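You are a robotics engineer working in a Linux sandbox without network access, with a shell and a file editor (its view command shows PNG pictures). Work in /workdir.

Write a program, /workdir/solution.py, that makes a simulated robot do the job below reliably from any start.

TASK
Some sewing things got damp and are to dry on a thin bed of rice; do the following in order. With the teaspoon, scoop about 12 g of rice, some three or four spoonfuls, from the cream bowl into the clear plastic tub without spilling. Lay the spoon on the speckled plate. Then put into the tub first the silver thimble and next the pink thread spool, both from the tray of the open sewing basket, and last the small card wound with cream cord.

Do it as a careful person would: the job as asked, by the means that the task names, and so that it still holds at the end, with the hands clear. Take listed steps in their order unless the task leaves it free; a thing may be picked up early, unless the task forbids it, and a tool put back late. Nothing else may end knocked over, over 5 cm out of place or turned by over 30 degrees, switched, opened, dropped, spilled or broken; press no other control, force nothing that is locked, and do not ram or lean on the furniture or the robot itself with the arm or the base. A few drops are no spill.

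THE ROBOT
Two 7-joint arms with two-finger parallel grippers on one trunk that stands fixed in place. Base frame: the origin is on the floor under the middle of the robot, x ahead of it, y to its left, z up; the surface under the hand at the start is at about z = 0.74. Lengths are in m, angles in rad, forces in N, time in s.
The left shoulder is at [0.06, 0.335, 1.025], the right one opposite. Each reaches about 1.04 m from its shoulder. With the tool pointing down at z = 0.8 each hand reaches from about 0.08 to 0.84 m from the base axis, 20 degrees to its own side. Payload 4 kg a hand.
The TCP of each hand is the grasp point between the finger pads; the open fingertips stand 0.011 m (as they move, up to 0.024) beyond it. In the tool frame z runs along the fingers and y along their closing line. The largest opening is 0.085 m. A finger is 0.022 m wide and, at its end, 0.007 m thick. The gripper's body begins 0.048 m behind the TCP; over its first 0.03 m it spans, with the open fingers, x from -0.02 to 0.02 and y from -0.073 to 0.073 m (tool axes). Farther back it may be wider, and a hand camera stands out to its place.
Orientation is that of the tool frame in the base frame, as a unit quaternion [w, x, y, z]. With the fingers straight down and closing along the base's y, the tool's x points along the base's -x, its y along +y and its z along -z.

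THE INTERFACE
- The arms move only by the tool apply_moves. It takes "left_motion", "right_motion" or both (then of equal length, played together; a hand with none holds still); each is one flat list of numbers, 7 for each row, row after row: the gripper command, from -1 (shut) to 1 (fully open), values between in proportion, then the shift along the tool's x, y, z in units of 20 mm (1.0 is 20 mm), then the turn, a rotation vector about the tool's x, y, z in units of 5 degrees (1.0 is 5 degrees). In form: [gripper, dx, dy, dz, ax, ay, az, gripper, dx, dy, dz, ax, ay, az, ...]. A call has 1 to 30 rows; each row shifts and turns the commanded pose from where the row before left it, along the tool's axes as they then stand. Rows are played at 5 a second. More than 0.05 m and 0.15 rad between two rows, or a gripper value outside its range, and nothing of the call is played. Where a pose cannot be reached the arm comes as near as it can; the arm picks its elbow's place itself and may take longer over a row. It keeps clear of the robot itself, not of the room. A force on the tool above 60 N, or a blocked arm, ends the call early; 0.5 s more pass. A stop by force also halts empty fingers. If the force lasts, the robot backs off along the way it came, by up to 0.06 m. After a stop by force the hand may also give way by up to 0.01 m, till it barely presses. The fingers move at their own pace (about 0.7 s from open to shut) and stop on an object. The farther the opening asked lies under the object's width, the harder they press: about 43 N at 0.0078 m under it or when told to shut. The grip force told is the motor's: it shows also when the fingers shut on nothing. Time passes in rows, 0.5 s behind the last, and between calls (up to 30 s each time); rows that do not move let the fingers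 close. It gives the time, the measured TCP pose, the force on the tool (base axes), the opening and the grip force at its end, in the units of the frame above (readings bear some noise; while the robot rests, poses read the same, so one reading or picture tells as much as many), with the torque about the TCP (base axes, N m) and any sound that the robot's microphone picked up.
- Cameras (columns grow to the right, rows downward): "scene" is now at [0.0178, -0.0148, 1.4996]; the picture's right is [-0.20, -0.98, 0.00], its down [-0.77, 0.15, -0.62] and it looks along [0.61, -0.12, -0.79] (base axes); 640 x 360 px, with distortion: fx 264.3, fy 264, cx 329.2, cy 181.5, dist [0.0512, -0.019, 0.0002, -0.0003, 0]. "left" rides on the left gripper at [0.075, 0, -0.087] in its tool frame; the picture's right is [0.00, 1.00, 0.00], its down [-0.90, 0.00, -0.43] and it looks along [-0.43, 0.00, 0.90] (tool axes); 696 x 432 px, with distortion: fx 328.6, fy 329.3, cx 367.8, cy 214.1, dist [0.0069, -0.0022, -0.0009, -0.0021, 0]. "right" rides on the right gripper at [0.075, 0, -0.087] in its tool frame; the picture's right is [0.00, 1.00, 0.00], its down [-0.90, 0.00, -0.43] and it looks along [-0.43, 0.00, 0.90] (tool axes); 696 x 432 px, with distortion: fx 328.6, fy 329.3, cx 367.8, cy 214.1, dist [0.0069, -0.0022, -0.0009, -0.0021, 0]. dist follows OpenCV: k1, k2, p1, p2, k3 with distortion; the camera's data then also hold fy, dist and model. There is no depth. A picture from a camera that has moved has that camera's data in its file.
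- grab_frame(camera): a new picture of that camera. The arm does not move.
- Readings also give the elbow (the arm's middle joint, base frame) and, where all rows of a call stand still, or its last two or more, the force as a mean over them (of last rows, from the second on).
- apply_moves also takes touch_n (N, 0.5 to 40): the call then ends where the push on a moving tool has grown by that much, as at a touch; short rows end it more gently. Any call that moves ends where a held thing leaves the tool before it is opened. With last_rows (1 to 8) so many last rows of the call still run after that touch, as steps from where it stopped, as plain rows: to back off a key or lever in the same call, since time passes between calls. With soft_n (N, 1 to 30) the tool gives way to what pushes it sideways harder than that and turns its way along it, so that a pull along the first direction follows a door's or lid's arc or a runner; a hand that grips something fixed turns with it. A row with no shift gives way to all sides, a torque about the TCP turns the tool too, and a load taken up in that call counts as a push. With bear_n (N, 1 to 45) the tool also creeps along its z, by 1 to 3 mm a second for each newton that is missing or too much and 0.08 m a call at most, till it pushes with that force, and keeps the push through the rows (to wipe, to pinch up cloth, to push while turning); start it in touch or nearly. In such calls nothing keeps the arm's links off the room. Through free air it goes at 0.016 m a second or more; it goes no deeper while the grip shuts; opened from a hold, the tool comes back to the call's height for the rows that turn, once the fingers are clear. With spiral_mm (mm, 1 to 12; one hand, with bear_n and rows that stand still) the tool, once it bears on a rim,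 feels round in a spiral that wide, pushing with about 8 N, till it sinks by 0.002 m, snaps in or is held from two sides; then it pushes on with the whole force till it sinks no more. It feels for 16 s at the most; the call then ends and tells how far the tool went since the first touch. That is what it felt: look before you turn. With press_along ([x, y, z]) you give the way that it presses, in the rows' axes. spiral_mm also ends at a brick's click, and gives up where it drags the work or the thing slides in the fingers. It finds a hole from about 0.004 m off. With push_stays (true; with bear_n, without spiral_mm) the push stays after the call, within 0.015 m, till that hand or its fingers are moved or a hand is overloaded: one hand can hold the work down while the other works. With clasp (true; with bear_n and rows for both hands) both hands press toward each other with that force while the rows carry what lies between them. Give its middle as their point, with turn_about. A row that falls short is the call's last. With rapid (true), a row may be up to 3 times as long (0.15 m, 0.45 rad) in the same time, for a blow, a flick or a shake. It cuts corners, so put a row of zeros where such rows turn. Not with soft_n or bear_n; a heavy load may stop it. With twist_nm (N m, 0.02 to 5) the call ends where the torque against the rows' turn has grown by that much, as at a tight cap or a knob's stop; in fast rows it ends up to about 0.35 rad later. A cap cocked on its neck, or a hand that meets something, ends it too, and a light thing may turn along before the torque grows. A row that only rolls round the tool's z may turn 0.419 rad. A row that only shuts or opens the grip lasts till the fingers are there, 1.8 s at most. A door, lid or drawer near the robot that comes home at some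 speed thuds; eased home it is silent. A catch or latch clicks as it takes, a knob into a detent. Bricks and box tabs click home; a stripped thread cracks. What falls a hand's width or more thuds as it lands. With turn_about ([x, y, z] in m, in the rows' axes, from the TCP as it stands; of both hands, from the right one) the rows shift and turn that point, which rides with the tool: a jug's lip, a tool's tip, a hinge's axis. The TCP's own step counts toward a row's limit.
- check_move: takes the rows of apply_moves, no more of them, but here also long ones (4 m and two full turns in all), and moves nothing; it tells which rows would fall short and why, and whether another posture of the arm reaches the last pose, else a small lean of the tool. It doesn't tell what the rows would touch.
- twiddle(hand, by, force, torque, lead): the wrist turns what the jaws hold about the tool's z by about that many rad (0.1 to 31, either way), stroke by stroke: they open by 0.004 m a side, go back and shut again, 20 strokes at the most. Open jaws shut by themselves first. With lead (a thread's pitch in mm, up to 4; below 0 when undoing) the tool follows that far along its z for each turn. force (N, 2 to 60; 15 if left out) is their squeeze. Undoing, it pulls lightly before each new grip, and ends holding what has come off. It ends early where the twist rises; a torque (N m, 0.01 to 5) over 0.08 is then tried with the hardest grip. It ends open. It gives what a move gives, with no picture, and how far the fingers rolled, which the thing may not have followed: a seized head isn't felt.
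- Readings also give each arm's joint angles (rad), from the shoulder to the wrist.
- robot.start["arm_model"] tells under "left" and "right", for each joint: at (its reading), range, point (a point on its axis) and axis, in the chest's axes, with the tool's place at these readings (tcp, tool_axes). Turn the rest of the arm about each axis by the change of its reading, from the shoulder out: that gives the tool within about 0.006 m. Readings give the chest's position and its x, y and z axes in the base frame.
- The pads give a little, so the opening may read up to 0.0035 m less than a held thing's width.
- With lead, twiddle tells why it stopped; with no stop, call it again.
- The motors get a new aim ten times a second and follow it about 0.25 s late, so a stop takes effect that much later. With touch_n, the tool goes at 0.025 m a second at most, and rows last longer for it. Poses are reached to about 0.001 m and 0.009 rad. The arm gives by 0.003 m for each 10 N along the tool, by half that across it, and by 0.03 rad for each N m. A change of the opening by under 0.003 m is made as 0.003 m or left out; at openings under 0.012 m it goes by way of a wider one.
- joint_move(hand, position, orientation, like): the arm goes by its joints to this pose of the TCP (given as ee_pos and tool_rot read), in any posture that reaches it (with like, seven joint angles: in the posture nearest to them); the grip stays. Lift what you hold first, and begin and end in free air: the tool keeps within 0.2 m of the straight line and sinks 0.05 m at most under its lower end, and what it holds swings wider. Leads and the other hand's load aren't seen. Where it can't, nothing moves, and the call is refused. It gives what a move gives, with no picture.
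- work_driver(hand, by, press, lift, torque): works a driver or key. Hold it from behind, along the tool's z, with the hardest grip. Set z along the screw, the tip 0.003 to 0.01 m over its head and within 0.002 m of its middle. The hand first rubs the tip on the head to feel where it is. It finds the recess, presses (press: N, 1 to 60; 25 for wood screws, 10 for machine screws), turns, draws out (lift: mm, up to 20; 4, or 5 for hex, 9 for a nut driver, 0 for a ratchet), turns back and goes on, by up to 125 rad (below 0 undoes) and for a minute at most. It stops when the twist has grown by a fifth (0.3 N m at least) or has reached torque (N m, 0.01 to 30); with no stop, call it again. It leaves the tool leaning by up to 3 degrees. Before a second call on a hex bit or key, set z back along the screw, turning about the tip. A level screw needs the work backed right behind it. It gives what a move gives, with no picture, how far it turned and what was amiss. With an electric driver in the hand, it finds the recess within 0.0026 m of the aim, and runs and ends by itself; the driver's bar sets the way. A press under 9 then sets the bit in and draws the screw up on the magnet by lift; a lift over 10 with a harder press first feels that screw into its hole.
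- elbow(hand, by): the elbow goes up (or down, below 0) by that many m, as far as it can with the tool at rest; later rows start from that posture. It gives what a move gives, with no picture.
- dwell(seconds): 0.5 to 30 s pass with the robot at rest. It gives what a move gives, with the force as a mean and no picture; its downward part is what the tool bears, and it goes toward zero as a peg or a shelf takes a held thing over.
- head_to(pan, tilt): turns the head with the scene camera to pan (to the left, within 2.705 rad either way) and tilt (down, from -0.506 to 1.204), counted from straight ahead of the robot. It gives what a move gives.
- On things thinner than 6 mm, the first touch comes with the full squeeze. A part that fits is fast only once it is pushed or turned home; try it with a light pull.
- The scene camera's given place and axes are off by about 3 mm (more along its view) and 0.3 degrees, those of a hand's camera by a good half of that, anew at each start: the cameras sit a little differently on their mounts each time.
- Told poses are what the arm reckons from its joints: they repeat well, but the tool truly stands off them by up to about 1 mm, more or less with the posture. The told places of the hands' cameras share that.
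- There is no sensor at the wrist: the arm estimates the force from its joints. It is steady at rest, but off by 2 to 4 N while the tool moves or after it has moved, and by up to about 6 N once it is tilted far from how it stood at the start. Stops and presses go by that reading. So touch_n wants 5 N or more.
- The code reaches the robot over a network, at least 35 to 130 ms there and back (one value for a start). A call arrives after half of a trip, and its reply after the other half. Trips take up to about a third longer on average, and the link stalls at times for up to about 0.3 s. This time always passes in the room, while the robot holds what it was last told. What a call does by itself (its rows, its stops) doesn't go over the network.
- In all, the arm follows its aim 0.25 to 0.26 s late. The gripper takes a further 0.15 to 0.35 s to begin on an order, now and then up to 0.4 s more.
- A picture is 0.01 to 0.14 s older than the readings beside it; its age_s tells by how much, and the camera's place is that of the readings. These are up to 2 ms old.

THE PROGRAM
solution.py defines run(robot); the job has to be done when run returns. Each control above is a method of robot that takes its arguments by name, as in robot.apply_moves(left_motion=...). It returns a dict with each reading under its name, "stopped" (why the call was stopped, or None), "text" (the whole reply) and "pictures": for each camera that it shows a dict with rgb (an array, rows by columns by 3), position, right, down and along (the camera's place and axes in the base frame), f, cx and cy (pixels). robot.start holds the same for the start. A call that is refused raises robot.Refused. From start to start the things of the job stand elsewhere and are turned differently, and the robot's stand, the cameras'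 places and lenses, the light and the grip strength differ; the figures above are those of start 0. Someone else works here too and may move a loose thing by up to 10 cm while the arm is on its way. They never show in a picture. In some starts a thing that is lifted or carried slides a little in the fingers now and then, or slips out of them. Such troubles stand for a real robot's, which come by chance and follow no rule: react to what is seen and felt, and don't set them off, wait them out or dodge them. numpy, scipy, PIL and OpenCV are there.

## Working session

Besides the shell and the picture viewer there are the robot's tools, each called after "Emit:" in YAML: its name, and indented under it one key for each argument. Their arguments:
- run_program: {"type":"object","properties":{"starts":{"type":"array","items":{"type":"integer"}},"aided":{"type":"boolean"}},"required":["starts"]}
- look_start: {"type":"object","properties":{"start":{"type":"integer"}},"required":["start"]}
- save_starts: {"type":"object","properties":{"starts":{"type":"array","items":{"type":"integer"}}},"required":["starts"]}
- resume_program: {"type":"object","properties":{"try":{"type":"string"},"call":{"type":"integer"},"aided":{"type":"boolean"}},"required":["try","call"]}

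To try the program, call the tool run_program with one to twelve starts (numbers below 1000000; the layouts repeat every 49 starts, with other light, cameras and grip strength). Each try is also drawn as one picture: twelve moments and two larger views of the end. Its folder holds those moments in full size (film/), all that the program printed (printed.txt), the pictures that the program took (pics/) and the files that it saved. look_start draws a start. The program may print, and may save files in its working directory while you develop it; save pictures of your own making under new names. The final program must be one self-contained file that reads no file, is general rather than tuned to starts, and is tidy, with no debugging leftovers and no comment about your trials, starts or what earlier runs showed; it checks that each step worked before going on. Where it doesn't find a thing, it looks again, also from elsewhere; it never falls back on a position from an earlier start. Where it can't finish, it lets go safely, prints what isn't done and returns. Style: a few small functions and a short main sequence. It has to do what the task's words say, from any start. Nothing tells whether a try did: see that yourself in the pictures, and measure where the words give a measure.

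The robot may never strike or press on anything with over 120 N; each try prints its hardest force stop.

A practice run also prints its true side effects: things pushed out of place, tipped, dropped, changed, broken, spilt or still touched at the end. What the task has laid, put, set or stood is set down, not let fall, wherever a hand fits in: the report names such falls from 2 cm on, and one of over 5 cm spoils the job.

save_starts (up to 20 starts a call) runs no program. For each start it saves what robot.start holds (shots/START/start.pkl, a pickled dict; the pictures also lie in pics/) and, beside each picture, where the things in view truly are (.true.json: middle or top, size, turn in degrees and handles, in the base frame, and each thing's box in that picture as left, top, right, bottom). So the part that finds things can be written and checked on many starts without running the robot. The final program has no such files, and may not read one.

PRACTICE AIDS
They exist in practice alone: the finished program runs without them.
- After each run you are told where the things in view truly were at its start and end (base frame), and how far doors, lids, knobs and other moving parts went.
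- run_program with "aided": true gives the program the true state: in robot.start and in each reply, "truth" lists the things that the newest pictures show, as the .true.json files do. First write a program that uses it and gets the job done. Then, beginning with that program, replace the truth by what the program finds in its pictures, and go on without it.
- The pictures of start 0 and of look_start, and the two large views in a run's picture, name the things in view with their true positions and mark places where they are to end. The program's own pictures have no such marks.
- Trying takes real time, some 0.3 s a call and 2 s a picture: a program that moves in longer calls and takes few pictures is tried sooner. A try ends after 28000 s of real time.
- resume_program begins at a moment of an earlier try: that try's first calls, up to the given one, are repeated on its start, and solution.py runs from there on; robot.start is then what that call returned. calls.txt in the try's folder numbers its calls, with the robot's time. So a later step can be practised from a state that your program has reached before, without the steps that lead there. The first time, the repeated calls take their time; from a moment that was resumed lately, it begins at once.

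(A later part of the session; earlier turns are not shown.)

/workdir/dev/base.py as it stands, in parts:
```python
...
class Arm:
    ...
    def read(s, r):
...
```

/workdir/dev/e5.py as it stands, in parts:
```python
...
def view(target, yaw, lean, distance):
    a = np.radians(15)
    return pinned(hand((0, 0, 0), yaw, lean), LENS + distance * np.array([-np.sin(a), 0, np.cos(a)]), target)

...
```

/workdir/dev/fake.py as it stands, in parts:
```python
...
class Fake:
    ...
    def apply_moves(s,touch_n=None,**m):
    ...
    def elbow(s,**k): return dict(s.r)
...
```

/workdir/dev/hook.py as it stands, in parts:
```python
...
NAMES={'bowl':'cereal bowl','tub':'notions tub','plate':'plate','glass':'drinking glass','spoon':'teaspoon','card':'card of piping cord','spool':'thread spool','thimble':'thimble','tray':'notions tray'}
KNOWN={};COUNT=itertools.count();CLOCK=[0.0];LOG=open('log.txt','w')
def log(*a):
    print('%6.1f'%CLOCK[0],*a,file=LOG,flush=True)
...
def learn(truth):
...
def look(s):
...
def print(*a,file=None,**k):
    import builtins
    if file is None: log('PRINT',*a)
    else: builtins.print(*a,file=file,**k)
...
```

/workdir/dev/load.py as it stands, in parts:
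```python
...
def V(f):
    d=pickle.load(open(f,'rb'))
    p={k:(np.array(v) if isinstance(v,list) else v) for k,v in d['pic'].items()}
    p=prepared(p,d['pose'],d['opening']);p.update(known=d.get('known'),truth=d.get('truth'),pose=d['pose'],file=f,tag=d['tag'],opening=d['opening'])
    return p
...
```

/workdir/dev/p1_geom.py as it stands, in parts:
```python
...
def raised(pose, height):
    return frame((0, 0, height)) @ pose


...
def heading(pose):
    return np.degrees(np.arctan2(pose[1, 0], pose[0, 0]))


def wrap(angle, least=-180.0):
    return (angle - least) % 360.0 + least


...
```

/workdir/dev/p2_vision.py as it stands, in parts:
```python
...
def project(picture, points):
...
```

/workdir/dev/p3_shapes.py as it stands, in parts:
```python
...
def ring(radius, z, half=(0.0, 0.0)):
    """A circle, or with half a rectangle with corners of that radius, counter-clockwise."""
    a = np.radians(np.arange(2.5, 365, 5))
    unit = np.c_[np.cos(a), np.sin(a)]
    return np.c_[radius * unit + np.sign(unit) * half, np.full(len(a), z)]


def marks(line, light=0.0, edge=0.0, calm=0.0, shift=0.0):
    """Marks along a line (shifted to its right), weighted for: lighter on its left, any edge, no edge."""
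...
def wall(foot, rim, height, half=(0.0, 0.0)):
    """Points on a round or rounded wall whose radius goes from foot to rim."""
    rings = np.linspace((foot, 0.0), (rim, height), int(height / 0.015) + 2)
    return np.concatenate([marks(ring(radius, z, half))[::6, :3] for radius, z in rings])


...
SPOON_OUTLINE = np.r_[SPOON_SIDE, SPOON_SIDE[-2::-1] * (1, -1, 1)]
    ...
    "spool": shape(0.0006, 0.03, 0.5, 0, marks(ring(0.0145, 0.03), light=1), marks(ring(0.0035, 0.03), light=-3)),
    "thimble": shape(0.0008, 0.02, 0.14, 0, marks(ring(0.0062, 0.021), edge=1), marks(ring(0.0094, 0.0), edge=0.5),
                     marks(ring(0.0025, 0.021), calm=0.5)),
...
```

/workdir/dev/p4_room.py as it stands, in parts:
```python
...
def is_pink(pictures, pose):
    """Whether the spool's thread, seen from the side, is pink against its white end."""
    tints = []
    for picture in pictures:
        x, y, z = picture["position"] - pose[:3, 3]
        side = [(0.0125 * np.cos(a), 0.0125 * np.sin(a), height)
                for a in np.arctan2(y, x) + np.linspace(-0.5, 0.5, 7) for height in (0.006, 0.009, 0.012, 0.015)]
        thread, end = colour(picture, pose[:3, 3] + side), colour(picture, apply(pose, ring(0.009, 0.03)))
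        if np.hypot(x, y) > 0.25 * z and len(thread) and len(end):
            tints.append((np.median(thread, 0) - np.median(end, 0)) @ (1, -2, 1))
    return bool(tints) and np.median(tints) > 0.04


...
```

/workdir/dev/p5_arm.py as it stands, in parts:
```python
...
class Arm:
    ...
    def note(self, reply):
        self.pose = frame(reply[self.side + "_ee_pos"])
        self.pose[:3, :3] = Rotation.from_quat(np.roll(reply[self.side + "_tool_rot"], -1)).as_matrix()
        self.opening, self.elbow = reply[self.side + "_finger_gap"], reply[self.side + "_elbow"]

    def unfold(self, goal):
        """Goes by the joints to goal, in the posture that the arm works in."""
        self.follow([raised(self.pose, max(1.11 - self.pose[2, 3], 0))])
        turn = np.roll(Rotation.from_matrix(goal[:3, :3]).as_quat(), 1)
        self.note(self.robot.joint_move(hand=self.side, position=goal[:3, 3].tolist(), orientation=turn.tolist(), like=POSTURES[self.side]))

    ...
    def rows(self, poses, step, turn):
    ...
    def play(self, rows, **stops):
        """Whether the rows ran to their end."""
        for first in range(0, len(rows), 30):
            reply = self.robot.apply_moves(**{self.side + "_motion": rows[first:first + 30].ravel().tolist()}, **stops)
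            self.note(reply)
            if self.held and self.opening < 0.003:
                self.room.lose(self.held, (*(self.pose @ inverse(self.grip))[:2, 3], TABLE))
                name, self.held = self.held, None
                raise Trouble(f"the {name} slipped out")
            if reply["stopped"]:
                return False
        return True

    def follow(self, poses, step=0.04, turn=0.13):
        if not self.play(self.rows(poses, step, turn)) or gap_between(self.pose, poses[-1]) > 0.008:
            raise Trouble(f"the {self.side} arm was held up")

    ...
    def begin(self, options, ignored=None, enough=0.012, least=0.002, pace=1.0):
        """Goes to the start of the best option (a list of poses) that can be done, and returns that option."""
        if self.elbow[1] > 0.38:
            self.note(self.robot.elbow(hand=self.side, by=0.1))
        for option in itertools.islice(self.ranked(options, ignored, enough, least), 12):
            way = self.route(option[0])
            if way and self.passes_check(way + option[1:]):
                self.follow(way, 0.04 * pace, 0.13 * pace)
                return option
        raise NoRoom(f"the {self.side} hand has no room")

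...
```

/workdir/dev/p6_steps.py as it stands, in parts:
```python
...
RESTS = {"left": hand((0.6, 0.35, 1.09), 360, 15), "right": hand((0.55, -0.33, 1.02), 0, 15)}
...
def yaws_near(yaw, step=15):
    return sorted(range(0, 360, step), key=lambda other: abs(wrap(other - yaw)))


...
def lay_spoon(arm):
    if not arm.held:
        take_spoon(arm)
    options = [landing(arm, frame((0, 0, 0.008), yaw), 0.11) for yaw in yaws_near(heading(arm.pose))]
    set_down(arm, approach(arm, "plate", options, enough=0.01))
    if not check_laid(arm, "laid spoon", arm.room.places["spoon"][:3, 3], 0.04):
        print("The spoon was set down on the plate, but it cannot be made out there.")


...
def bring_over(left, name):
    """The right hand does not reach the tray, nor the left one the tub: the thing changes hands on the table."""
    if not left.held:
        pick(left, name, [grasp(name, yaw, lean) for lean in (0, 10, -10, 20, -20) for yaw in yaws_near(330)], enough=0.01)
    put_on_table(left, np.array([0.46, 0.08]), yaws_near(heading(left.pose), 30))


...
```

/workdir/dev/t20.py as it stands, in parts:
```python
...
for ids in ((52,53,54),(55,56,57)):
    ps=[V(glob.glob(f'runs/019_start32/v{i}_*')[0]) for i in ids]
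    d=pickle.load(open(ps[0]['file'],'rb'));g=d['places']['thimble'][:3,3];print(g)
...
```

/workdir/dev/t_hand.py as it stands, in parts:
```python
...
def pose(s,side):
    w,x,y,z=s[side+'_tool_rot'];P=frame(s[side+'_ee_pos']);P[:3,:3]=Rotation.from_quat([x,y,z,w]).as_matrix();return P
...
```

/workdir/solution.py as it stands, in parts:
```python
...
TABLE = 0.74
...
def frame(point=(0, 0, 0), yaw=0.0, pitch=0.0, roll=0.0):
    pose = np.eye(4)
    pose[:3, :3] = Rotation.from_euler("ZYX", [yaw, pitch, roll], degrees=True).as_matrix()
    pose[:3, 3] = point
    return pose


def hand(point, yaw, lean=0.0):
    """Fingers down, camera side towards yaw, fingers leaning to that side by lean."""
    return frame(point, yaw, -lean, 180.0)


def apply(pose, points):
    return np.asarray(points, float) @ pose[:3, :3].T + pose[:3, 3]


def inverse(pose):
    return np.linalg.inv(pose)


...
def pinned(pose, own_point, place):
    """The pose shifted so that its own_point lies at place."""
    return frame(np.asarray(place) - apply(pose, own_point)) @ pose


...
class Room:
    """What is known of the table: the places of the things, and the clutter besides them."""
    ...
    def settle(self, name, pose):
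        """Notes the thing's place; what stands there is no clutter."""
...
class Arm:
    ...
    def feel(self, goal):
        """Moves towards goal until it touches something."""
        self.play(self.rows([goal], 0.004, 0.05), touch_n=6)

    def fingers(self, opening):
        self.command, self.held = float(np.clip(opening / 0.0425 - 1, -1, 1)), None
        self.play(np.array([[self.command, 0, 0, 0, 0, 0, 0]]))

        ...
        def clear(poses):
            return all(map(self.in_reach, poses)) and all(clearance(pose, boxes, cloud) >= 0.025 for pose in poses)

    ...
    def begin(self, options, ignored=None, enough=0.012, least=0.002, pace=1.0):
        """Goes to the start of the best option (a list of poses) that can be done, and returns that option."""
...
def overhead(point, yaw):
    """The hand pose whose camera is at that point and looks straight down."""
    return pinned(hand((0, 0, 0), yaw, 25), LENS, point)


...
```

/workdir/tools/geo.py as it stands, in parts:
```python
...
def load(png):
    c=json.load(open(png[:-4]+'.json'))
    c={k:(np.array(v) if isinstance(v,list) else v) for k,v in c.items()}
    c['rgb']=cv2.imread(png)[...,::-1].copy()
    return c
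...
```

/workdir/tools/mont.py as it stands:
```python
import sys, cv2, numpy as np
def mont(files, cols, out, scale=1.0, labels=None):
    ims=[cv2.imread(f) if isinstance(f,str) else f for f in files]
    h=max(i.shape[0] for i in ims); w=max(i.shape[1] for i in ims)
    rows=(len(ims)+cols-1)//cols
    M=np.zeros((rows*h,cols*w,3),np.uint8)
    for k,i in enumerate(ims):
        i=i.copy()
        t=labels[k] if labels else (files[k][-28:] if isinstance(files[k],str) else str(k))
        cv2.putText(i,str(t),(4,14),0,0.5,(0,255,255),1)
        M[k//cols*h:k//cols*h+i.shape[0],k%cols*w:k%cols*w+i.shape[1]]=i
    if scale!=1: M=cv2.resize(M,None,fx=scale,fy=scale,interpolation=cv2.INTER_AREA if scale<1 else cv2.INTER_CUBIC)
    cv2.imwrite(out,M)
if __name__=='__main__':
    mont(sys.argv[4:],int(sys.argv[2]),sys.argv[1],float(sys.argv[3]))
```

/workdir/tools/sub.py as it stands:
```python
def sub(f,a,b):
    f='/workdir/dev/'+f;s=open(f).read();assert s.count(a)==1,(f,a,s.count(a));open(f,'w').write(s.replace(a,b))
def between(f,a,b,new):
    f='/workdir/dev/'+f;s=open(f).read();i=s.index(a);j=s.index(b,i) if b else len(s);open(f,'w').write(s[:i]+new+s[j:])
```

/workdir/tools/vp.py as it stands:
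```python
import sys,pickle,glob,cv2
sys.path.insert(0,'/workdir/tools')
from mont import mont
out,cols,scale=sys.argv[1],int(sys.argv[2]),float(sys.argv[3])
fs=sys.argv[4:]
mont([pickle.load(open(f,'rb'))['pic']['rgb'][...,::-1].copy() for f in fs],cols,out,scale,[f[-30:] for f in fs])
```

```bash
cd /workdir; python -c "
import pickle,numpy as np
s=pickle.load(open('shots/0/start.pkl','rb'))
m=s['arm_model']['right']
print(m.keys() if hasattr(m,'keys') else m)
for k,v in m.items(): print(k,v)
"
```

```text
dict_keys(['at', 'range', 'point', 'axis', 'slides', 'tcp', 'tool_axes'])
at [-0.31241, 0.32166, -0.97948, 1.45491, 0.26581, 1.50378, 2.48151]
range [[-3.05433, 3.05433], [-2.19911, 2.19911], [-3.05433, 3.05433], [0.03491, 2.53073], [-3.05433, 3.05433], [-2.04204, 2.04204], [-3.05433, 3.05433]]
point [[0.06, -0.33, -0.1284], [0.0584, -0.3351, 0.0], [0.1197, -0.3616, 0.1996], [0.1793, -0.3771, 0.4009], [0.3399, -0.2447, 0.3889], [0.4232, -0.1797, 0.382], [0.4233, -0.1793, 0.2146]]
axis [[0.0, 0.0, 1.0], [0.3074, 0.9516, 0.0], [-0.3008, 0.0972, -0.9487], [-0.5781, 0.7726, 0.2624], [-0.7882, -0.612, 0.0653], [-0.6133, 0.7899, 0.0003], [-0.0012, -0.0013, 1.0]]
slides [False, False, False, False, False, False, False]
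tcp [0.4235, -0.1792, 0.0725]
tool_axes [[-1.0, -0.0001, -0.0012], [-0.0001, 1.0, 0.0013], [0.0012, 0.0013, -1.0]]
```

```bash
cd /workdir; export OMP_NUM_THREADS=1; ls runs/013_start18/*.pkl | sed -n '26,36p' | tr '\n' ' '; ls runs/019_start18/*.pkl | sed -n '18,26p' | tr '\n' ' '; python - <<'E'
import pickle,glob
for r,a,b in (('013_start18',27,29),('019_start18',19,21),('009_start2',0,99)):
    fs=sorted(glob.glob(f'runs/{r}/v*.pkl'))[a:b][-2:]
    for f in fs:
        d=pickle.load(open(f,'rb'))
        print(f,[t for t in d['truth'] if t['name']=='teaspoon'])
E
python tools/vp.py view/s.png 2 0.8 runs/013_start18/v27* runs/013_start18/v29* runs/019_start18/v19* runs/019_start18/v21*
```

```text
runs/013_start18/v25_look_for_spoon.pkl runs/013_start18/v26_pick_spoon.pkl runs/013_start18/v27_look_for_spoon.pkl runs/013_start18/v28_look_for_spoon.pkl runs/013_start18/v29_look_for_spoon.pkl runs/013_start18/v30_look_for_spoon.pkl runs/013_start18/v31_look_for_spoon.pkl runs/013_start18/v32_look_for_spoon.pkl runs/019_start18/v17_survey.pkl runs/019_start18/v18_pick_spoon.pkl runs/019_start18/v19_look_for_spoon.pkl runs/019_start18/v20_look_for_spoon.pkl runs/019_start18/v21_look_for_spoon.pkl runs/019_start18/v22_pick_spoon.pkl runs/019_start18/v23_pick_spoon.pkl runs/019_start18/v24_scoop.pkl runs/019_start18/v25_pour.pkl runs/013_start18/v27_look_for_spoon.pkl [{'name': 'teaspoon', 'centre': [0.584, -0.19, 0.795], 'size': [0.14, 0.029, 0.014], 'yaw': -129.0, 'tilt': 55, 'foot_top_z': [0.746, 0.845], 'handles': [[0.594, -0.177, 0.806]]}]
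runs/013_start18/v28_look_for_spoon.pkl [{'name': 'teaspoon', 'centre': [0.583, -0.19, 0.795], 'size': [0.14, 0.029, 0.014], 'yaw': -129.0, 'tilt': 54, 'foot_top_z': [0.746, 0.845], 'handles': [[0.594, -0.176, 0.805]]}]
runs/019_start18/v19_look_for_spoon.pkl [{'name': 'teaspoon', 'centre': [0.601, -0.355, 0.748], 'size': [0.14, 0.029, 0.014], 'yaw': -50.0, 'tilt': 176, 'foot_top_z': [0.737, 0.759], 'handles': [[0.588, -0.34, 0.749]]}]
runs/019_start18/v20_look_for_spoon.pkl [{'name': 'teaspoon', 'centre': [0.601, -0.355, 0.748], 'size': [0.14, 0.029, 0.014], 'yaw': -50.0, 'tilt': 176, 'foot_top_z': [0.737, 0.759], 'handles': [[0.588, -0.34, 0.749]]}]
runs/009_start2/v45_cord_over.pkl [{'name': 'teaspoon', 'centre': [0.403, -0.519, 0.751], 'size': [0.14, 0.029, 0.014], 'yaw': 45.0, 'tilt': 177, 'foot_top_z': [0.741, 0.762], 'handles': [[0.389, -0.533, 0.751]]}]
runs/009_start2/v46_tub.pkl [{'name': 'teaspoon', 'centre': [0.403, -0.519, 0.751], 'size': [0.14, 0.029, 0.014], 'yaw': 45.0, 'tilt': 177, 'foot_top_z': [0.741, 0.762], 'handles': [[0.389, -0.533, 0.751]]}]
```

View /workdir/view/s.png

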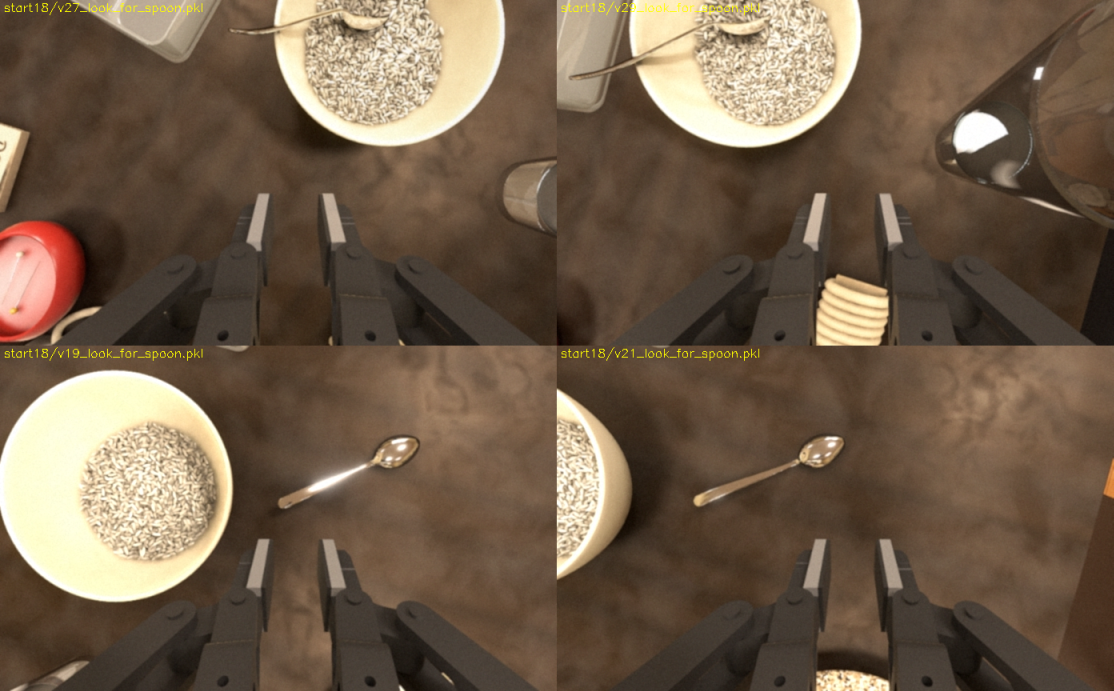

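```bash
cd /workdir; export OMP_NUM_THREADS=1; cp -r dev dev_bak1 2>/dev/null; python - <<'E'
exec(open('/workdir/tools/sub.py').read())
sub('p3_shapes.py','marks(ring(0.0094, 0.0), edge=0.5),','marks(ring(0.0094, 0.0), edge=0.5)[::3],')
sub('p5_arm.py','''        self.opening, self.elbow = reply[self.side + "_finger_gap"], reply[self.side + "_elbow"]
''','''        self.opening, self.elbow, self.joints = [reply[f"{self.side}_{key}"] for key in ("finger_gap", "elbow", "joint angles")]
''')
sub('p5_arm.py','''        self.follow([raised(self.pose, max(1.11 - self.pose[2, 3], 0))])
''','''        self.play(self.rows([raised(self.pose, max(1.11 - self.pose[2, 3], 0))], 0.04, 0.13))
''')
sub('p5_arm.py','''        """Whether the rows ran to their end."""
        for first in range(0, len(rows), 30):
            reply = self.robot.apply_moves(**{self.side + "_motion": rows[first:first + 30].ravel().tolist()}, **stops)
''','''        """Whether the rows ran to their end. The left arm goes in short stretches, to keep its elbow off the wall."""
        stretch = 8 if self.side == "left" and not stops else 30
        for first in range(0, len(rows), stretch):
            reply = self.robot.apply_moves(**{self.side + "_motion": rows[first:first + stretch].ravel().tolist()}, **stops)
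''')
sub('p5_arm.py','''            if reply["stopped"]:
                return False
''','''            if reply["stopped"]:
                return False
            if self.elbow[1] > 0.39:
                self.note(self.robot.elbow(hand=self.side, by=0.1))
''')
sub('p5_arm.py','''        if self.elbow[1] > 0.38:
            self.note(self.robot.elbow(hand=self.side, by=0.1))
        for option''','''        if abs(self.joints[0]) > 2 and pace == 1:
            self.unfold(raised(RESTS[self.side], 1.11 - RESTS[self.side][2, 3]))
        for option in''' [:-3])
sub('p6_steps.py','for yaw in yaws_near(330)], enough=0.01)','for yaw in yaws_near(60)], enough=0.01)')
sub('p6_steps.py','0.11) for yaw in yaws_near(heading(arm.pose))]','0.11) for yaw in yaws_near(heading(arm.pose), 30)]')
E
grep -n "for option" dev/p5_arm.py; grep -E "    l " runs/019_start31/log.txt | sed -n '10,60p' | cut -c1-120 | awk 'NR%2==0'
```

```text
105:        for option in options:
118:        for option in itertools.islice(self.ranked(options, ignored, enough, least), 12):
  21.2    l (729 280 1090) yaw 0 gap 0.0853 elb (292 346 1376) q [-0.0, 0.6, -0.3, 1.0, 0.2, 1.1, -0.2] 
  24.8    l (600 349 1091) yaw -0 gap 0.0853 elb (206 371 1417) q [-0.2, 0.4, -0.3, 1.3, 0.1, 1.2, -0.1] 
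 317.6    l (544 357 939) yaw 15 gap 0.0325 elb (182 344 1427) q [-0.1, 0.3, -0.1, 2.0, 0.3, 0.4, -0.6] 
 320.9    l (557 260 940) yaw 0 gap 0.0325 elb (197 332 1423) q [0.0, 0.3, -0.2, 1.9, 0.3, 0.5, -0.5] 
 326.1    l (676 372 870) yaw -90 gap 0.0325 elb (383 458 1262) q [-0.4, 1.0, -0.7, 1.1, 0.6, 1.3, 1.3] ['the left upper
 328.5    l (675 377 864) yaw -90 gap 0.0325 elb (382 404 1285) q [-0.2, 0.9, -0.3, 1.1, 0.2, 1.2, 1.5] ['the left upper
 330.7    l (674 376 864) yaw -90 gap 0.0325 elb (382 402 1286) q [-0.2, 0.9, -0.3, 1.1, 0.2, 1.2, 1.5] 
 333.6    l (674 376 844) yaw -90 gap 0.0167 elb (387 405 1279) q [-0.2, 0.9, -0.3, 1.1, 0.2, 1.2, 1.5] 
 336.7    l (673 376 894) yaw -90 gap 0.0167 elb (375 367 1301) q [-0.1, 0.9, -0.0, 1.0, 0.0, 1.3, 1.6] 
 341.8    l (330 170 799) yaw -90 gap 0.0167 elb (238 252 1398) q [0.4, 0.5, -0.1, 2.3, 0.1, 0.4, 0.9] 
 345.2    l (330 171 774) yaw -90 gap 0.0239 elb (260 238 1383) q [0.5, 0.6, -0.1, 2.3, 0.1, 0.3, 0.9] 
 347.1    l (330 170 814) yaw -90 gap 0.0239 elb (225 261 1406) q [0.4, 0.4, -0.1, 2.3, 0.1, 0.4, 0.9] 
 378.5    l (601 348 1090) yaw -0 gap 0.0431 elb (210 319 1418) q [0.1, 0.4, 0.2, 1.3, -0.1, 1.2, 0.1] 
 382.1    l (599 308 939) yaw 15 gap 0.0431 elb (221 267 1408) q [0.4, 0.4, 0.4, 1.8, 0.0, 0.5, -0.4] 
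 386.5    l (732 350 897) yaw -0 gap 0.0431 elb (420 332 1243) q [0.0, 1.0, 0.1, 0.7, -0.1, 1.5, 0.1] 
 389.1    l (734 351 844) yaw -0 gap 0.0431 elb (430 331 1225) q [0.0, 1.1, 0.1, 0.7, -0.1, 1.3, 0.1] 
 392.1    l (734 351 897) yaw 0 gap 0.0288 elb (423 333 1237) q [0.0, 1.0, 0.1, 0.6, -0.1, 1.5, 0.1] 
 397.6    l (329 169 799) yaw 0 gap 0.0285 elb (228 233 1398) q [0.6, 0.5, 0.0, 2.3, -0.0, 0.4, -0.5] 
 401.4    l (329 170 774) yaw -0 gap 0.0347 elb (251 220 1383) q [0.5, 0.6, 0.0, 2.3, -0.0, 0.3, -0.5] 
 403.5    l (329 169 814) yaw -0 gap 0.0347 elb (213 241 1407) q [0.6, 0.4, 0.0, 2.3, -0.0, 0.4, -0.5] 
```

```bash
cd /workdir; export OMP_NUM_THREADS=1; cat > dev/e7.py <<'E'


def run(robot):
    learn(robot.start.get('truth'))
    rng=np.random.default_rng(int(KNOWN['teaspoon']['yaw'])%100)
    room=Room();arm=Arm(robot,'right',room);left=Arm(robot,'left',room)
    left.follow([raised(frame((0,.15,0))@left.pose,0)])
    arm.unfold(overhead((.55,-.2,1.2),0));arm.look()
    for n in ('bowl','tub','plate','glass','card'):
        t=KNOWN[NAMES[n]];room.settle(n,frame((*t['centre'][:2],TABLE),t['yaw'] if n=='card' else 0))
    C=lambda n:room.places[n][:3,3]
    for k,target in enumerate(['bowl','bowl','table','bowl','bowl','table','plate','bowl','bowl','table','bowl','card','bowl','table','plate','tub']):
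      try:
        t=KNOWN['teaspoon'];c=np.array(t['centre']);h=np.array(t['handles'][0]);p=c+(h-c)*(2.3 if c[2]>.76 else 1)
        arm.fingers(.022)
        z=max(p[2]-.008,TABLE+.001)
        opts=[]
        for lean in (15,0,-15,30):
            for y in (0,180):
                g=pinned(hand((0,0,0),t['yaw']+y,lean),(0,0,.024),(*p[:2],z+.011*abs(np.sin(np.radians(lean)))))
                opts.append([raised(g,.07),raised(g,.02),g])
        a,b,g=arm.begin(opts,least=0,enough=.005)
        arm.follow([b]);arm.feel(g);arm.fingers(0);log('GAP',arm.opening)
        arm.follow([raised(g,.93-g[2,3])],step=.02)
        spot=(C('bowl')+(0,-.2,0) if target=='table' else C(target))+(*rng.uniform(-.04,.04,2),0)
        spot[2]=TABLE+rng.uniform(.11,.2)
        S=frame(c,t['yaw']);grip=inverse(S)@g
        arm.begin([[frame(spot,y)@grip] for y in rng.permutation(np.arange(0,360,15))],enough=.005)
        arm.fingers(.03)
        STACK.append(['drop%d'%k,target])
        last=np.array([*(arm.pose@inverse(grip))[:2,3],TABLE])
        for offset in ((-0.07, 0.08, 0), (0.03, 0, 0), (-0.07, -0.08, 0)):
            arm.begin([[overhead(apply(frame(last+(0,0,.26), yaw), offset), yaw)] for yaw in yaws_near(heading(arm.pose))],enough=.025,least=.02)
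            arm.look()
        STACK.pop()
        log('DROP',k,target,KNOWN['teaspoon'])
      except Exception as e:
        log('EXC',k,repr(e));STACK.clear()
        arm.play(arm.rows([raised(arm.pose,1.0-arm.pose[2,3])],.03,.1));arm.look()
E
sh tools/build.sh dev/hook.py; cat dev/e7.py >> solution.py; cat tools/build.sh; python -c "import ast;ast.parse(open('solution.py').read())"
```

```text
942 solution.py
cd /workdir; cat dev/p[0-9]_*.py "$@" > solution.py; python -m py_compile solution.py && wc -l solution.py
```

Emit:
run_program:
  starts: [0,22,27]
  aided: true

```text
start 0: the program ran to its end; ended at 274 s after 221 calls; force stops 0; side effects: drawer teaspoon tipped; drawer teaspoon was dropped, not set down; picture: runs/020_start0/film.png
truly, at the start (base frame, m): teaspoon middle [0.359, -0.006, 0.747], turned -86.0 degrees; cereal bowl middle [0.59, -0.2, 0.774], turned 90.0 degrees; notions tub middle [0.77, -0.18, 0.765], turned 90.0 degrees; plate middle [0.38, -0.452, 0.753], turned 84.0 degrees; thimble middle [0.725, 0.375, 0.82], turned 90.0 degrees; thread spool middle [0.785, 0.35, 0.825], turned 90.0 degrees; card of piping cord middle [0.432, 0.009, 0.755], turned 17.0 degrees; drinking glass middle [0.405, -0.178, 0.814], turned 90.0 degrees; starch can cap middle [0.498, 0.342, 0.864], turned 100.0 degrees; steam iron middle [0.66, 0.168, 0.863], turned -81.0 degrees; starch can middle [0.498, 0.342, 0.803], turned 100.0 degrees; steam iron cord middle [0.428, 0.272, 0.749]; thread spool middle [0.65, 0.275, 0.825], turned 90.0 degrees; thread spool middle [0.605, 0.362, 0.825], turned 90.0 degrees; steam iron plug middle [0.33, 0.507, 0.875], turned 0.0 degrees; notions tray middle [0.69, 0.319, 0.821],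 turned 90.0 degrees
truly, at the end (base frame, m): teaspoon middle [0.751, -0.226, 0.779], turned 19.0 degrees; cereal bowl middle [0.589, -0.199, 0.774], turned 88.0 degrees; notions tub middle [0.77, -0.181, 0.765], turned 91.0 degrees; plate middle [0.38, -0.452, 0.753], turned 84.0 degrees; thimble middle [0.725, 0.375, 0.82], turned 90.0 degrees; thread spool middle [0.785, 0.35, 0.825], turned 90.0 degrees; card of piping cord middle [0.432, 0.009, 0.755], turned 17.0 degrees; starch can cap middle [0.498, 0.342, 0.864], turned 100.0 degrees; drinking glass middle [0.405, -0.178, 0.814], turned 90.0 degrees; steam iron plug middle [0.33, 0.507, 0.875], turned 0.0 degrees; starch can middle [0.498, 0.342, 0.803], turned 100.0 degrees; thread spool middle [0.605, 0.362, 0.825], turned 90.0 degrees; sewing basket lid middle [0.69, 0.46, 0.914], turned to 108.0 degrees (shut 0.0, open 108.0); steam iron cord middle [0.428, 0.272, 0.749]; thread spool middle [0.65, 0.275, 0.825], turned 90.0 degrees; steam iron middle [0.66, 0.168, 0.863], turned -81.0 degrees
truly, parts that move: sewing basket lid turns from 0 (shut) to 108 (open) degrees: 108 at the start, 108 to 108 on the way, 108 at the end; steam iron heat dial turns from 0 (shut) to 270 (open) degrees: 0 at the start, 0 to 0 on the way, 0 at the end

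start 22: the program ran to its end; ended at 283 s after 230 calls; force stops 0; side effects: drawer teaspoon was dropped, not set down; picture: runs/020_start22/film.png
truly, at the start (base frame, m): teaspoon middle [0.346, 0.074, 0.747], turned -11.0 degrees; cereal bowl middle [0.54, -0.15, 0.774], turned 90.0 degrees; notions tub middle [0.72, -0.13, 0.765], turned 90.0 degrees; plate middle [0.325, -0.465, 0.753], turned -96.0 degrees; thimble middle [0.675, 0.425, 0.82], turned 90.0 degrees; card of piping cord middle [0.5, 0.078, 0.755], turned 110.0 degrees; steam iron middle [0.61, 0.219, 0.863], turned -81.0 degrees; starch can cap middle [0.448, 0.392, 0.864], turned 100.0 degrees; thread spool middle [0.6, 0.325, 0.825], turned 90.0 degrees; drinking glass middle [0.355, -0.128, 0.814], turned 90.0 degrees; thread spool middle [0.555, 0.412, 0.825], turned 90.0 degrees; starch can middle [0.448, 0.392, 0.803], turned 100.0 degrees; notions tray middle [0.64, 0.369, 0.821], turned 90.0 degrees; elastic roll middle [0.715, 0.322, 0.824], turned 90.0 degrees; steam iron cord middle [0.378, 0.322, 0.749]; sewing basket middle [0.64, 0.369, 0.784], turned 90.0 degrees
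truly, at the end (base frame, m): teaspoon middle [0.568, -0.136, 0.791], turned -136.0 degrees; cereal bowl middle [0.541, -0.15, 0.774], turned 91.0 degrees; notions tub middle [0.72, -0.13, 0.765], turned 90.0 degrees; plate middle [0.325, -0.465, 0.753], turned -96.0 degrees; thimble middle [0.675, 0.425, 0.82], turned 90.0 degrees; thread spool middle [0.735, 0.4, 0.825], turned 90.0 degrees; card of piping cord middle [0.5, 0.078, 0.755], turned 110.0 degrees; starch can cap middle [0.448, 0.392, 0.864], turned 100.0 degrees; thread spool middle [0.555, 0.412, 0.825], turned 90.0 degrees; thread spool middle [0.6, 0.325, 0.825], turned 90.0 degrees; sewing basket lid middle [0.64, 0.511, 0.914], turned to 108.0 degrees (shut 0.0, open 108.0); starch can middle [0.448, 0.392, 0.803], turned 100.0 degrees; notions tray middle [0.64, 0.369, 0.821], turned 90.0 degrees; steam iron middle [0.61, 0.219, 0.863], turned -81.0 degrees; steam iron heat dial middle [0.613, 0.219, 0.828], turned to 0.0 degrees (shut 0.0, open 270.0); sewing basket middle [0.64, 0.369, 0.784], turned 90.0 degrees
truly, parts that move: sewing basket lid turns from 0 (shut) to 108 (open) degrees: 108 at the start, 108 to 108 on the way, 108 at the end; basket handle turns from -116 (shut) to 116 (open) degrees: 116 at the start, 116 to 116 on the way, 116 at the end; steam iron heat dial turns from 0 (shut) to 270 (open) degrees: 0 at the start, 0 to 0 on the way, 0 at the end

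start 27: the program ran to its end; ended at 275 s after 232 calls; force stops 0; side effects: none; picture: runs/020_start27/film.png
truly, at the start (base frame, m): teaspoon middle [0.368, -0.062, 0.747], turned -134.0 degrees; cereal bowl middle [0.59, -0.2, 0.774], turned 90.0 degrees; notions tub middle [0.77, -0.18, 0.765], turned 90.0 degrees; plate middle [0.378, -0.439, 0.753], turned -86.0 degrees; thimble middle [0.725, 0.375, 0.82], turned 90.0 degrees; thread spool middle [0.785, 0.35, 0.825], turned 90.0 degrees; card of piping cord middle [0.49, -0.03, 0.755], turned 168.0 degrees; drinking glass middle [0.405, -0.178, 0.814], turned 90.0 degrees; steam iron middle [0.66, 0.169, 0.863], turned -81.0 degrees; starch can cap middle [0.498, 0.342, 0.864], turned 100.0 degrees; steam iron cord middle [0.428, 0.272, 0.749]; thread spool middle [0.65, 0.275, 0.825], turned 90.0 degrees; starch can middle [0.498, 0.342, 0.803], turned 100.0 degrees; thread spool middle [0.605, 0.362, 0.825], turned 90.0 degrees; notions tray middle [0.69, 0.319, 0.821], turned 90.0 degrees; sewing pin middle [0.739, 0.102, 0.763], turned -86.0 degrees
truly, at the end (base frame, m): teaspoon middle [0.614, -0.216, 0.791], turned 114.0 degrees; cereal bowl middle [0.59, -0.2, 0.774], turned 90.0 degrees; notions tub middle [0.77, -0.18, 0.765], turned 90.0 degrees; plate middle [0.378, -0.439, 0.753], turned -86.0 degrees; thread spool middle [0.785, 0.35, 0.825], turned 90.0 degrees; card of piping cord middle [0.49, -0.03, 0.755], turned 168.0 degrees; starch can cap middle [0.498, 0.342, 0.864], turned 100.0 degrees; starch can middle [0.498, 0.342, 0.803], turned 100.0 degrees; thread spool middle [0.605, 0.362, 0.825], turned 90.0 degrees; steam iron cord middle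 [0.428, 0.272, 0.749]; steam iron middle [0.66, 0.169, 0.863], turned -81.0 degrees; thread spool middle [0.65, 0.275, 0.825], turned 90.0 degrees; drinking glass middle [0.405, -0.178, 0.814], turned 90.0 degrees; steam iron plug middle [0.33, 0.507, 0.875], turned 0.0 degrees; notions tray middle [0.69, 0.319, 0.821], turned 90.0 degrees; sewing basket lid middle [0.69, 0.461, 0.914], turned to 108.0 degrees (shut 0.0, open 108.0)
truly, parts that move: steam iron heat dial turns from 0 (shut) to 270 (open) degrees: 0 at the start, 0 to 0 on the way, 0 at the end; sewing basket lid turns from 0 (shut) to 108 (open) degrees: 108 at the start, 108 to 108 on the way, 108 at the end
```

```bash
cd /workdir; for r in runs/020_*; do echo $r; grep -E "DROP|EXC|GAP" $r/log.txt | python -c "
import sys,re
o=''
for l in sys.stdin:
    w=l.split()
    if w[1]=='GAP': o+=' g%.0f'%(1000*float(w[2]))
    elif w[1]=='EXC': o+=' EXC'+l.split('(')[1][5:20]
    else:
        t=eval(l[l.index('{'):]);c=t['centre'];h=t['handles'][0]
        o+=' | %s %s z%d dz%d t%d'%(w[2],w[3],1000*c[2]-740,1000*(h[2]-c[2]),t.get('tilt',0))
print(o)"; done
```

```text
runs/020_start0
 g8 | 0 bowl z54 dz7 t22 g8 | 1 bowl z55 dz8 t26 g0 | 2 table z54 dz9 t27 g0 EXCright arm was h g0 EXCright arm was h g0 EXCright arm was h g0 EXCright arm was h g0 EXCright arm was h g8 | 8 bowl z54 dz8 t25 g0 EXCright arm was h g8 | 10 bowl z54 dz8 t24 g0 EXCright arm was h g0 EXCright arm was h g0 EXCright arm was h g0 | 14 plate z45 dz7 t158 g9 | 15 tub z39 dz9 t149
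runs/020_start22
 g8 | 0 bowl z51 dz6 t158 g9 | 1 bowl z49 dz-7 t157 g9 | 2 table z7 dz0 t5 g8 | 3 bowl z52 dz8 t25 g0 | 4 bowl z51 dz8 t26 g0 EXCright arm was h g0 EXCright arm was h g0 | 7 bowl z50 dz8 t27 g8 | 8 bowl z53 dz8 t28 g0 | 9 table z52 dz9 t30 g0 EXCright arm was h g0 EXCright arm was h g0 EXCright arm was h g0 EXCright arm was h g0 EXCright arm was h g0 EXCright arm was h
runs/020_start27
 g8 | 0 bowl z55 dz8 t35 g0 EXCright arm was h g0 EXCright arm was h g0 | 3 bowl z52 dz8 t27 g8 | 4 bowl z54 dz8 t27 g0 | 5 table z52 dz9 t28 g0 | 6 plate z52 dz9 t28 g0 EXCright arm was h g0 | 8 bowl z52 dz8 t28 g0 | 9 table z52 dz9 t29 g0 EXCright arm was h g0 EXCright arm was h g0 EXCright arm was h g0 | 13 table z51 dz9 t29 g0 EXCright arm was h g0 EXCright arm was h
```

```bash
cd /workdir; export OMP_NUM_THREADS=1; python - <<'E'
exec(open('dev/load.py').read())
ims=[];L=[]
for r,ks in (('020_start0',(0,1,10,14,15)),('020_start22',(0,1,3,8)),('020_start27',(0,3,4))):
    for k in ks:
        p=V(sorted(glob.glob(f'runs/{r}/v*drop{k}_*'))[1])
        t=[t for t in p['truth'] if t['name']=='teaspoon'][0]
        u,v=project(p,np.array(t['centre'])[None])[0]
        ims.append(cv2.warpAffine(p['rgb'][...,::-1].astype(np.uint8),np.float32([[.8,0,120-u*.8],[0,.8,120-v*.8]]),(240,240)));L.append(r[-2:]+' %d'%k)
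mont(ims,6,'view/s.png',1,L)
E
```

```text
(no output)
```

View /workdir/view/s.png

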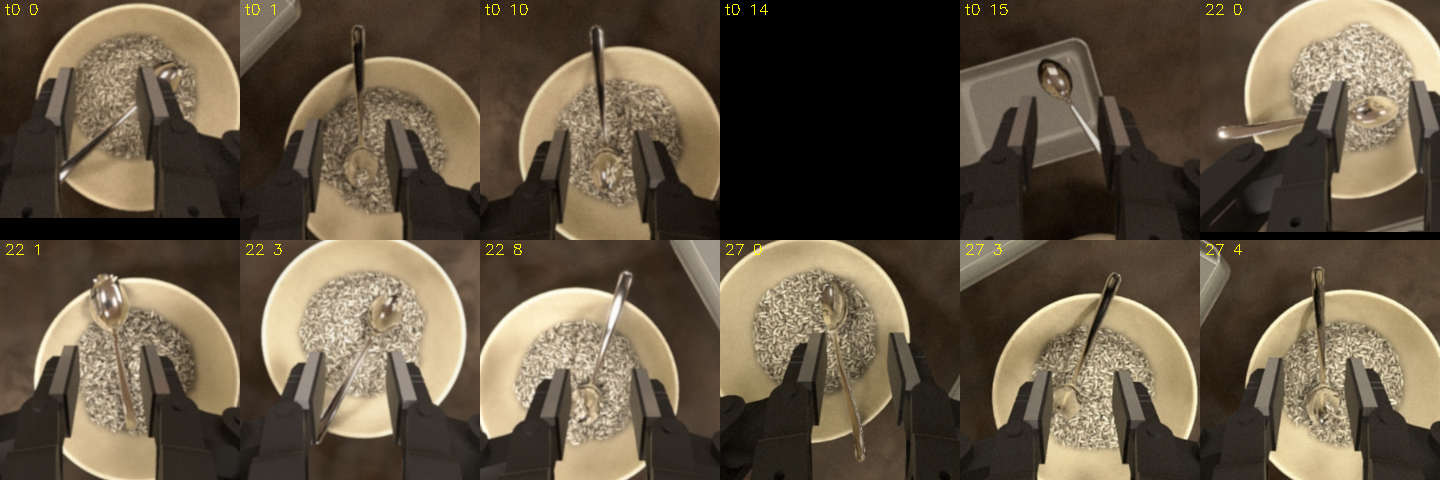

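```bash
cd /workdir; export OMP_NUM_THREADS=1; cat > dev/t30.py <<'E'
exec(open('dev/load.py').read())
def sets():
    out=[]
    for r,ks in (('020_start0',(0,1,10,15)),('020_start22',(0,1,2,3,8)),('020_start27',(0,3,4))):
        for k in ks: out.append((r[-2:]+'_%d'%k,sorted(glob.glob(f'runs/{r}/v*drop{k}_*'))))
    out.append(('13b',sorted(glob.glob('runs/013_start18/v*'))[27:30]))
    for r in ('019_start18','019_start31','019_start32'): out.append((r[-2:],sorted(glob.glob(f'runs/{r}/v*look_for_spoon*'))[:3]))
    return out
def edges(p,blur,faint=.05):
    gy,gx=np.gradient(cv2.GaussianBlur(p['light'],(0,0),blur))
    g=gx+1j*gy
    e=(g*g/(np.abs(g)**2+faint**2)*cv2.erode(p['free'],np.ones((5,5)))).astype(np.complex64)
    return e
def fits(pics,E,X,M):
    R=Rotation.from_euler('ZYX',X[:,3:],degrees=True).as_matrix().astype(np.float32)
    pts=M@R.transpose(0,2,1)+X[:,None,:3].astype(np.float32)
    tot=0
    for p,e in zip(pics,E):
        uv=project(p,pts)
        t=np.gradient(uv.view(np.complex64)[...,0],axis=1)
        v=cv2.remap(e[...,None].view(np.float32),uv,None,cv2.INTER_LINEAR).view(np.complex64)[...,0]
        tot=tot-(v*t.conj()/(t+1e-9)).real
    return tot/len(pics)
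def truthX(t):
    c=np.array(t['centre']);h=np.array(t['handles'][0]);d=c-h
    return c,t['yaw'],np.degrees(np.arctan2(-d[2],np.hypot(*d[:2]))),t.get('tilt',0)
OUT=marks(SPOON_OUTLINE)[:,:3].astype(np.float32)-np.float32((0,0,.007))
def evolve(pics,near,reach,N=200000,seed=0,B=(2,1),keep=400):
    rng=np.random.default_rng(seed)
    for p in pics:
        for k in ('position','right','down','along','dist'): p[k]=p[k].astype(np.float32)
        for k in ('f','fy','cx','cy'): p[k]=float(p[k])
    X=rng.uniform((-reach,-reach,0,-180,-40,-180),(reach,reach,.03,180,50,180),(N,6))
    X[:,2]+=.07*np.abs(np.sin(np.radians(X[:,4])));X[:,:3]+=near
    for blur,step,size in ((B[0],8,1),(B[0],8,1),(B[0],8,.7),(B[0],8,.7),(B[0],8,.5),(B[0],8,.5),(B[1],4,.4),(B[1],4,.3),(B[1],4,.2),(B[1],4,.1),(B[1],4,.1)):
        E=[edges(p,blur,.05/blur) for p in pics]
        s=np.concatenate([fits(pics,E,X[i:i+10000],OUT[::step]).mean(1) for i in range(0,len(X),10000)])
        o=np.argsort(-s)[:keep];X=X[o];best=X[0],s[o[0]]
        X=np.r_[X,np.repeat(X,60,0)+size*rng.normal(size=(60*len(X),6))*(.005,.005,.006,4,6,40)]
    return best
if __name__=='__main__':
  for name,fs in sets():
    pics=[V(f) for f in fs];t=pics[-1]['known']['teaspoon'];c,yaw,pitch,tilt=truthX(t)
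    t0=time.time();x,s=evolve(pics,np.array([c[0]+.02,c[1]-.03,TABLE]),.1)
    P=frame(x[:3],*x[3:])
    print(name,'s %.2f'%s,'d',np.round(1000*(x[:3]-c)),'dyaw %.0f'%wrap(x[3]-yaw),'pitch %.0f/%.0f'%(x[4],pitch),'tilt %.0f/%d'%(np.degrees(np.arccos(P[2,2])),tilt),'%.0fs'%(time.time()-t0),flush=True)
E
python dev/t30.py
```

```text
t0_0 s 0.55 d [132. -13. -45.] dyaw 45 pitch -0/21 tilt 101/22 9s
t0_1 s 0.49 d [108.  55. -48.] dyaw -53 pitch -4/24 tilt 115/26 8s
t0_10 s 0.40 d [ 27. -87. -11.] dyaw 81 pitch 50/24 tilt 90/24 8s
t0_15 s 0.57 d [63. 61. 11.] dyaw 78 pitch 6/27 tilt 64/149 8s
22_0 s 0.44 d [125.  45. -45.] dyaw -162 pitch -9/18 tilt 98/158 8s
22_1 s 0.40 d [83. -5.  5.] dyaw 167 pitch -46/-21 tilt 85/157 8s
22_2 s 0.32 d [-2.  1. -1.] dyaw -2 pitch -5/-0 tilt 20/5 9s
22_3 s 0.39 d [-32.  41.   1.] dyaw 114 pitch 57/23 tilt 99/25 8s
22_8 s 0.50 d [124.  21. -71.] dyaw -150 pitch 20/24 tilt 117/28 9s
27_0 s 0.50 d [110.  38. -45.] dyaw -47 pitch -2/24 tilt 107/35 9s
27_3 s 0.42 d [-15. -71.   3.] dyaw -128 pitch 49/24 tilt 76/27 9s
27_4 s 0.54 d [113.  42. -48.] dyaw -41 pitch -2/24 tilt 116/27 10s
13b s 0.47 d [-9. 55. -1.] dyaw -55 pitch -39/31 tilt 81/52 9s
18 s 0.76 d [ 1. -2.  2.] dyaw 0 pitch 4/3 tilt 174/176 9s
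31 s 0.54 d [-1. -1.  3.] dyaw 1 pitch -1/-0 tilt 6/5 9s
32 s 0.59 d [-3.  0. -1.] dyaw 0 pitch -1/-0 tilt 3/5 9s
```

```bash
cd /workdir; export OMP_NUM_THREADS=1; cat > dev/t31.py <<'E'
__name__='x';exec(open('dev/t30.py').read())
def score(F,mode):
    if mode==0: return F.mean(1)
    parts=np.stack([a.mean(1) for a in np.array_split(F,6,axis=1)],1)
    if mode==1: return np.sort(parts,1)[:,:4].mean(1)
def evolve(pics,near,reach,N=200000,seed=0,B=(1.5,1),keep=400,mode=0,X=None,faint=.05):
    rng=np.random.default_rng(seed)
    for p in pics:
        for k in ('position','right','down','along','dist'): p[k]=p[k].astype(np.float32)
        for k in ('f','fy','cx','cy'): p[k]=float(p[k])
    if X is None:
        X=rng.uniform((-reach,-reach,0,-180,-30,-20),(reach,reach,.035,180,35,20),(N,6))
        X[:,2]+=.07*np.abs(np.sin(np.radians(X[:,4])));X[:,:3]+=near;X[::2,5]+=180
    EE={b:[edges(p,b,faint/b) for p in pics] for b in B}
    for blur,step,size in ((B[0],8,1),(B[0],8,1),(B[0],8,.7),(B[0],8,.7),(B[0],8,.5),(B[0],8,.5),(B[1],4,.4),(B[1],4,.3),(B[1],4,.2),(B[1],4,.1),(B[1],4,.1)):
        s=np.concatenate([score(fits(pics,EE[blur],X[i:i+10000],OUT[::step]),mode) for i in range(0,len(X),10000)])
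        s[np.abs(np.cos(np.radians(X[:,5])))<.65]=-1
        o=np.argsort(-s)[:keep];X=X[o];best=X[0],s[o[0]]
        X=np.r_[X,np.repeat(X,60,0)+size*rng.normal(size=(60*len(X),6))*(.005,.005,.006,4,6,20)]
    return best
def show(x,s,c,yaw,pitch,tilt):
    P=frame(x[:3],*x[3:]);d=(x[:3]-c)@frame(yaw=yaw)[:3,:3]
    return '%.2f (%d %d %d) y%d p%d t%d'%(s,*(1000*d),wrap(x[3]-yaw),x[4]-pitch,np.degrees(np.arccos(P[2,2]))-tilt)
if sys.argv[0].endswith('t31.py'):
  for name,fs in sets():
    pics=[V(f) for f in fs];t=pics[-1]['known']['teaspoon'];T=truthX(t);c,yaw,pitch,tilt=T
    out=[]
    for mode in (0,1):
        X=np.array([[*c,yaw,pitch,180*(tilt>90)+r] for r in (-30,0,30)])
        out.append(show(*evolve(pics,None,0,mode=mode,X=X,keep=20),*T))
        out.append(show(*evolve(pics,np.array([c[0]+.02,c[1]-.03,TABLE]),.1,mode=mode),*T))
    print(name,' | '.join(out),flush=True)
E
python dev/t31.py
```

```text
t0_0 0.34 (0 0 2) y-3 p1 t20 | 0.47 (-68 110 -52) y29 p-18 t27 | 0.30 (0 0 2) y-4 p1 t20 | 0.37 (-79 106 -60) y35 p-1 t29
t0_1 0.36 (-3 0 0) y-2 p1 t15 | 0.47 (-47 -106 -61) y-24 p-55 t27 | 0.33 (-3 0 0) y-2 p1 t14 | 0.35 (-64 -102 -75) y153 p2 t100
t0_10 0.35 (1 3 4) y7 p-1 t27 | 0.35 (15 84 14) y-176 p-8 t20 | 0.29 (1 2 -5) y3 p3 t17 | 0.30 (3 0 2) y-5 p-3 t18
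t0_15 0.56 (0 -1 2) y0 p0 t1 | 0.57 (0 -1 1) y0 p-1 t1 | 0.48 (0 0 2) y0 p0 t2 | 0.48 (0 -1 1) y0 p0 t1
22_0 0.29 (0 1 0) y0 p0 t-1 | 0.40 (-51 38 4) y-127 p31 t-94 | 0.22 (0 1 0) y-1 p0 t-5 | 0.32 (-31 78 5) y71 p16 t-111
22_1 0.37 (0 2 -3) y4 p4 t-21 | 0.50 (18 -147 -53) y161 p-1 t-111 | 0.32 (5 0 -10) y0 p-5 t-9 | 0.43 (22 -149 -56) y156 p-5 t-111
22_2 0.32 (1 2 0) y-2 p-3 t15 | 0.32 (0 2 0) y-1 p-2 t12 | 0.25 (7 1 -16) y-1 p-35 t30 | 0.25 (7 1 -18) y0 p-35 t31
22_3 0.32 (-8 0 0) y-5 p-3 t24 | 0.46 (-28 135 -45) y5 p-25 t24 | 0.25 (3 4 -9) y0 p11 t32 | 0.35 (-35 134 -46) y5 p-25 t21
22_8 0.34 (0 0 -1) y1 p3 t7 | 0.43 (-79 81 -58) y28 p-47 t22 | 0.28 (-1 0 0) y0 p3 t1 | 0.35 (-80 82 -58) y25 p-49 t21
27_0 0.39 (0 -2 0) y0 p-1 t11 | 0.44 (-37 -116 -50) y-47 p-24 t96 | 0.34 (0 -1 -1) y0 p-1 t12 | 0.34 (-47 -107 -51) y147 p-27 t95
27_3 0.37 (0 3 0) y8 p6 t27 | 0.37 (-1 2 0) y5 p2 t14 | 0.27 (-5 0 0) y-5 p-11 t17 | 0.30 (-29 82 -5) y62 p28 t39
27_4 0.36 (0 0 0) y-5 p9 t28 | 0.48 (-30 -114 -45) y161 p-8 t102 | 0.33 (2 0 -3) y-5 p13 t28 | 0.40 (-37 -110 -48) y160 p-11 t102
13b 0.45 (0 5 -9) y2 p5 t5 | 0.45 (-74 67 -52) y59 p-12 t82 | 0.39 (-7 3 -3) y2 p4 t5 | 0.44 (-67 82 -64) y68 p-5 t81
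18 0.75 (3 0 -1) y1 p5 t-7 | 0.76 (1 0 2) y0 p1 t0 | 0.71 (1 0 -1) y0 p3 t-3 | 0.72 (2 0 -1) y1 p3 t-6
31 0.54 (0 -1 1) y1 p-2 t-2 | 0.54 (0 -1 1) y1 p-1 t-3 | 0.48 (0 -1 0) y1 p-2 t-2 | 0.48 (0 -1 1) y1 p-2 t-2
32 0.59 (-2 0 -1) y0 p-1 t0 | 0.59 (-2 -1 -1) y0 p-1 t-1 | 0.49 (-2 -1 -2) y1 p-2 t-2 | 0.49 (-2 -1 -3) y1 p-2 t-1
```

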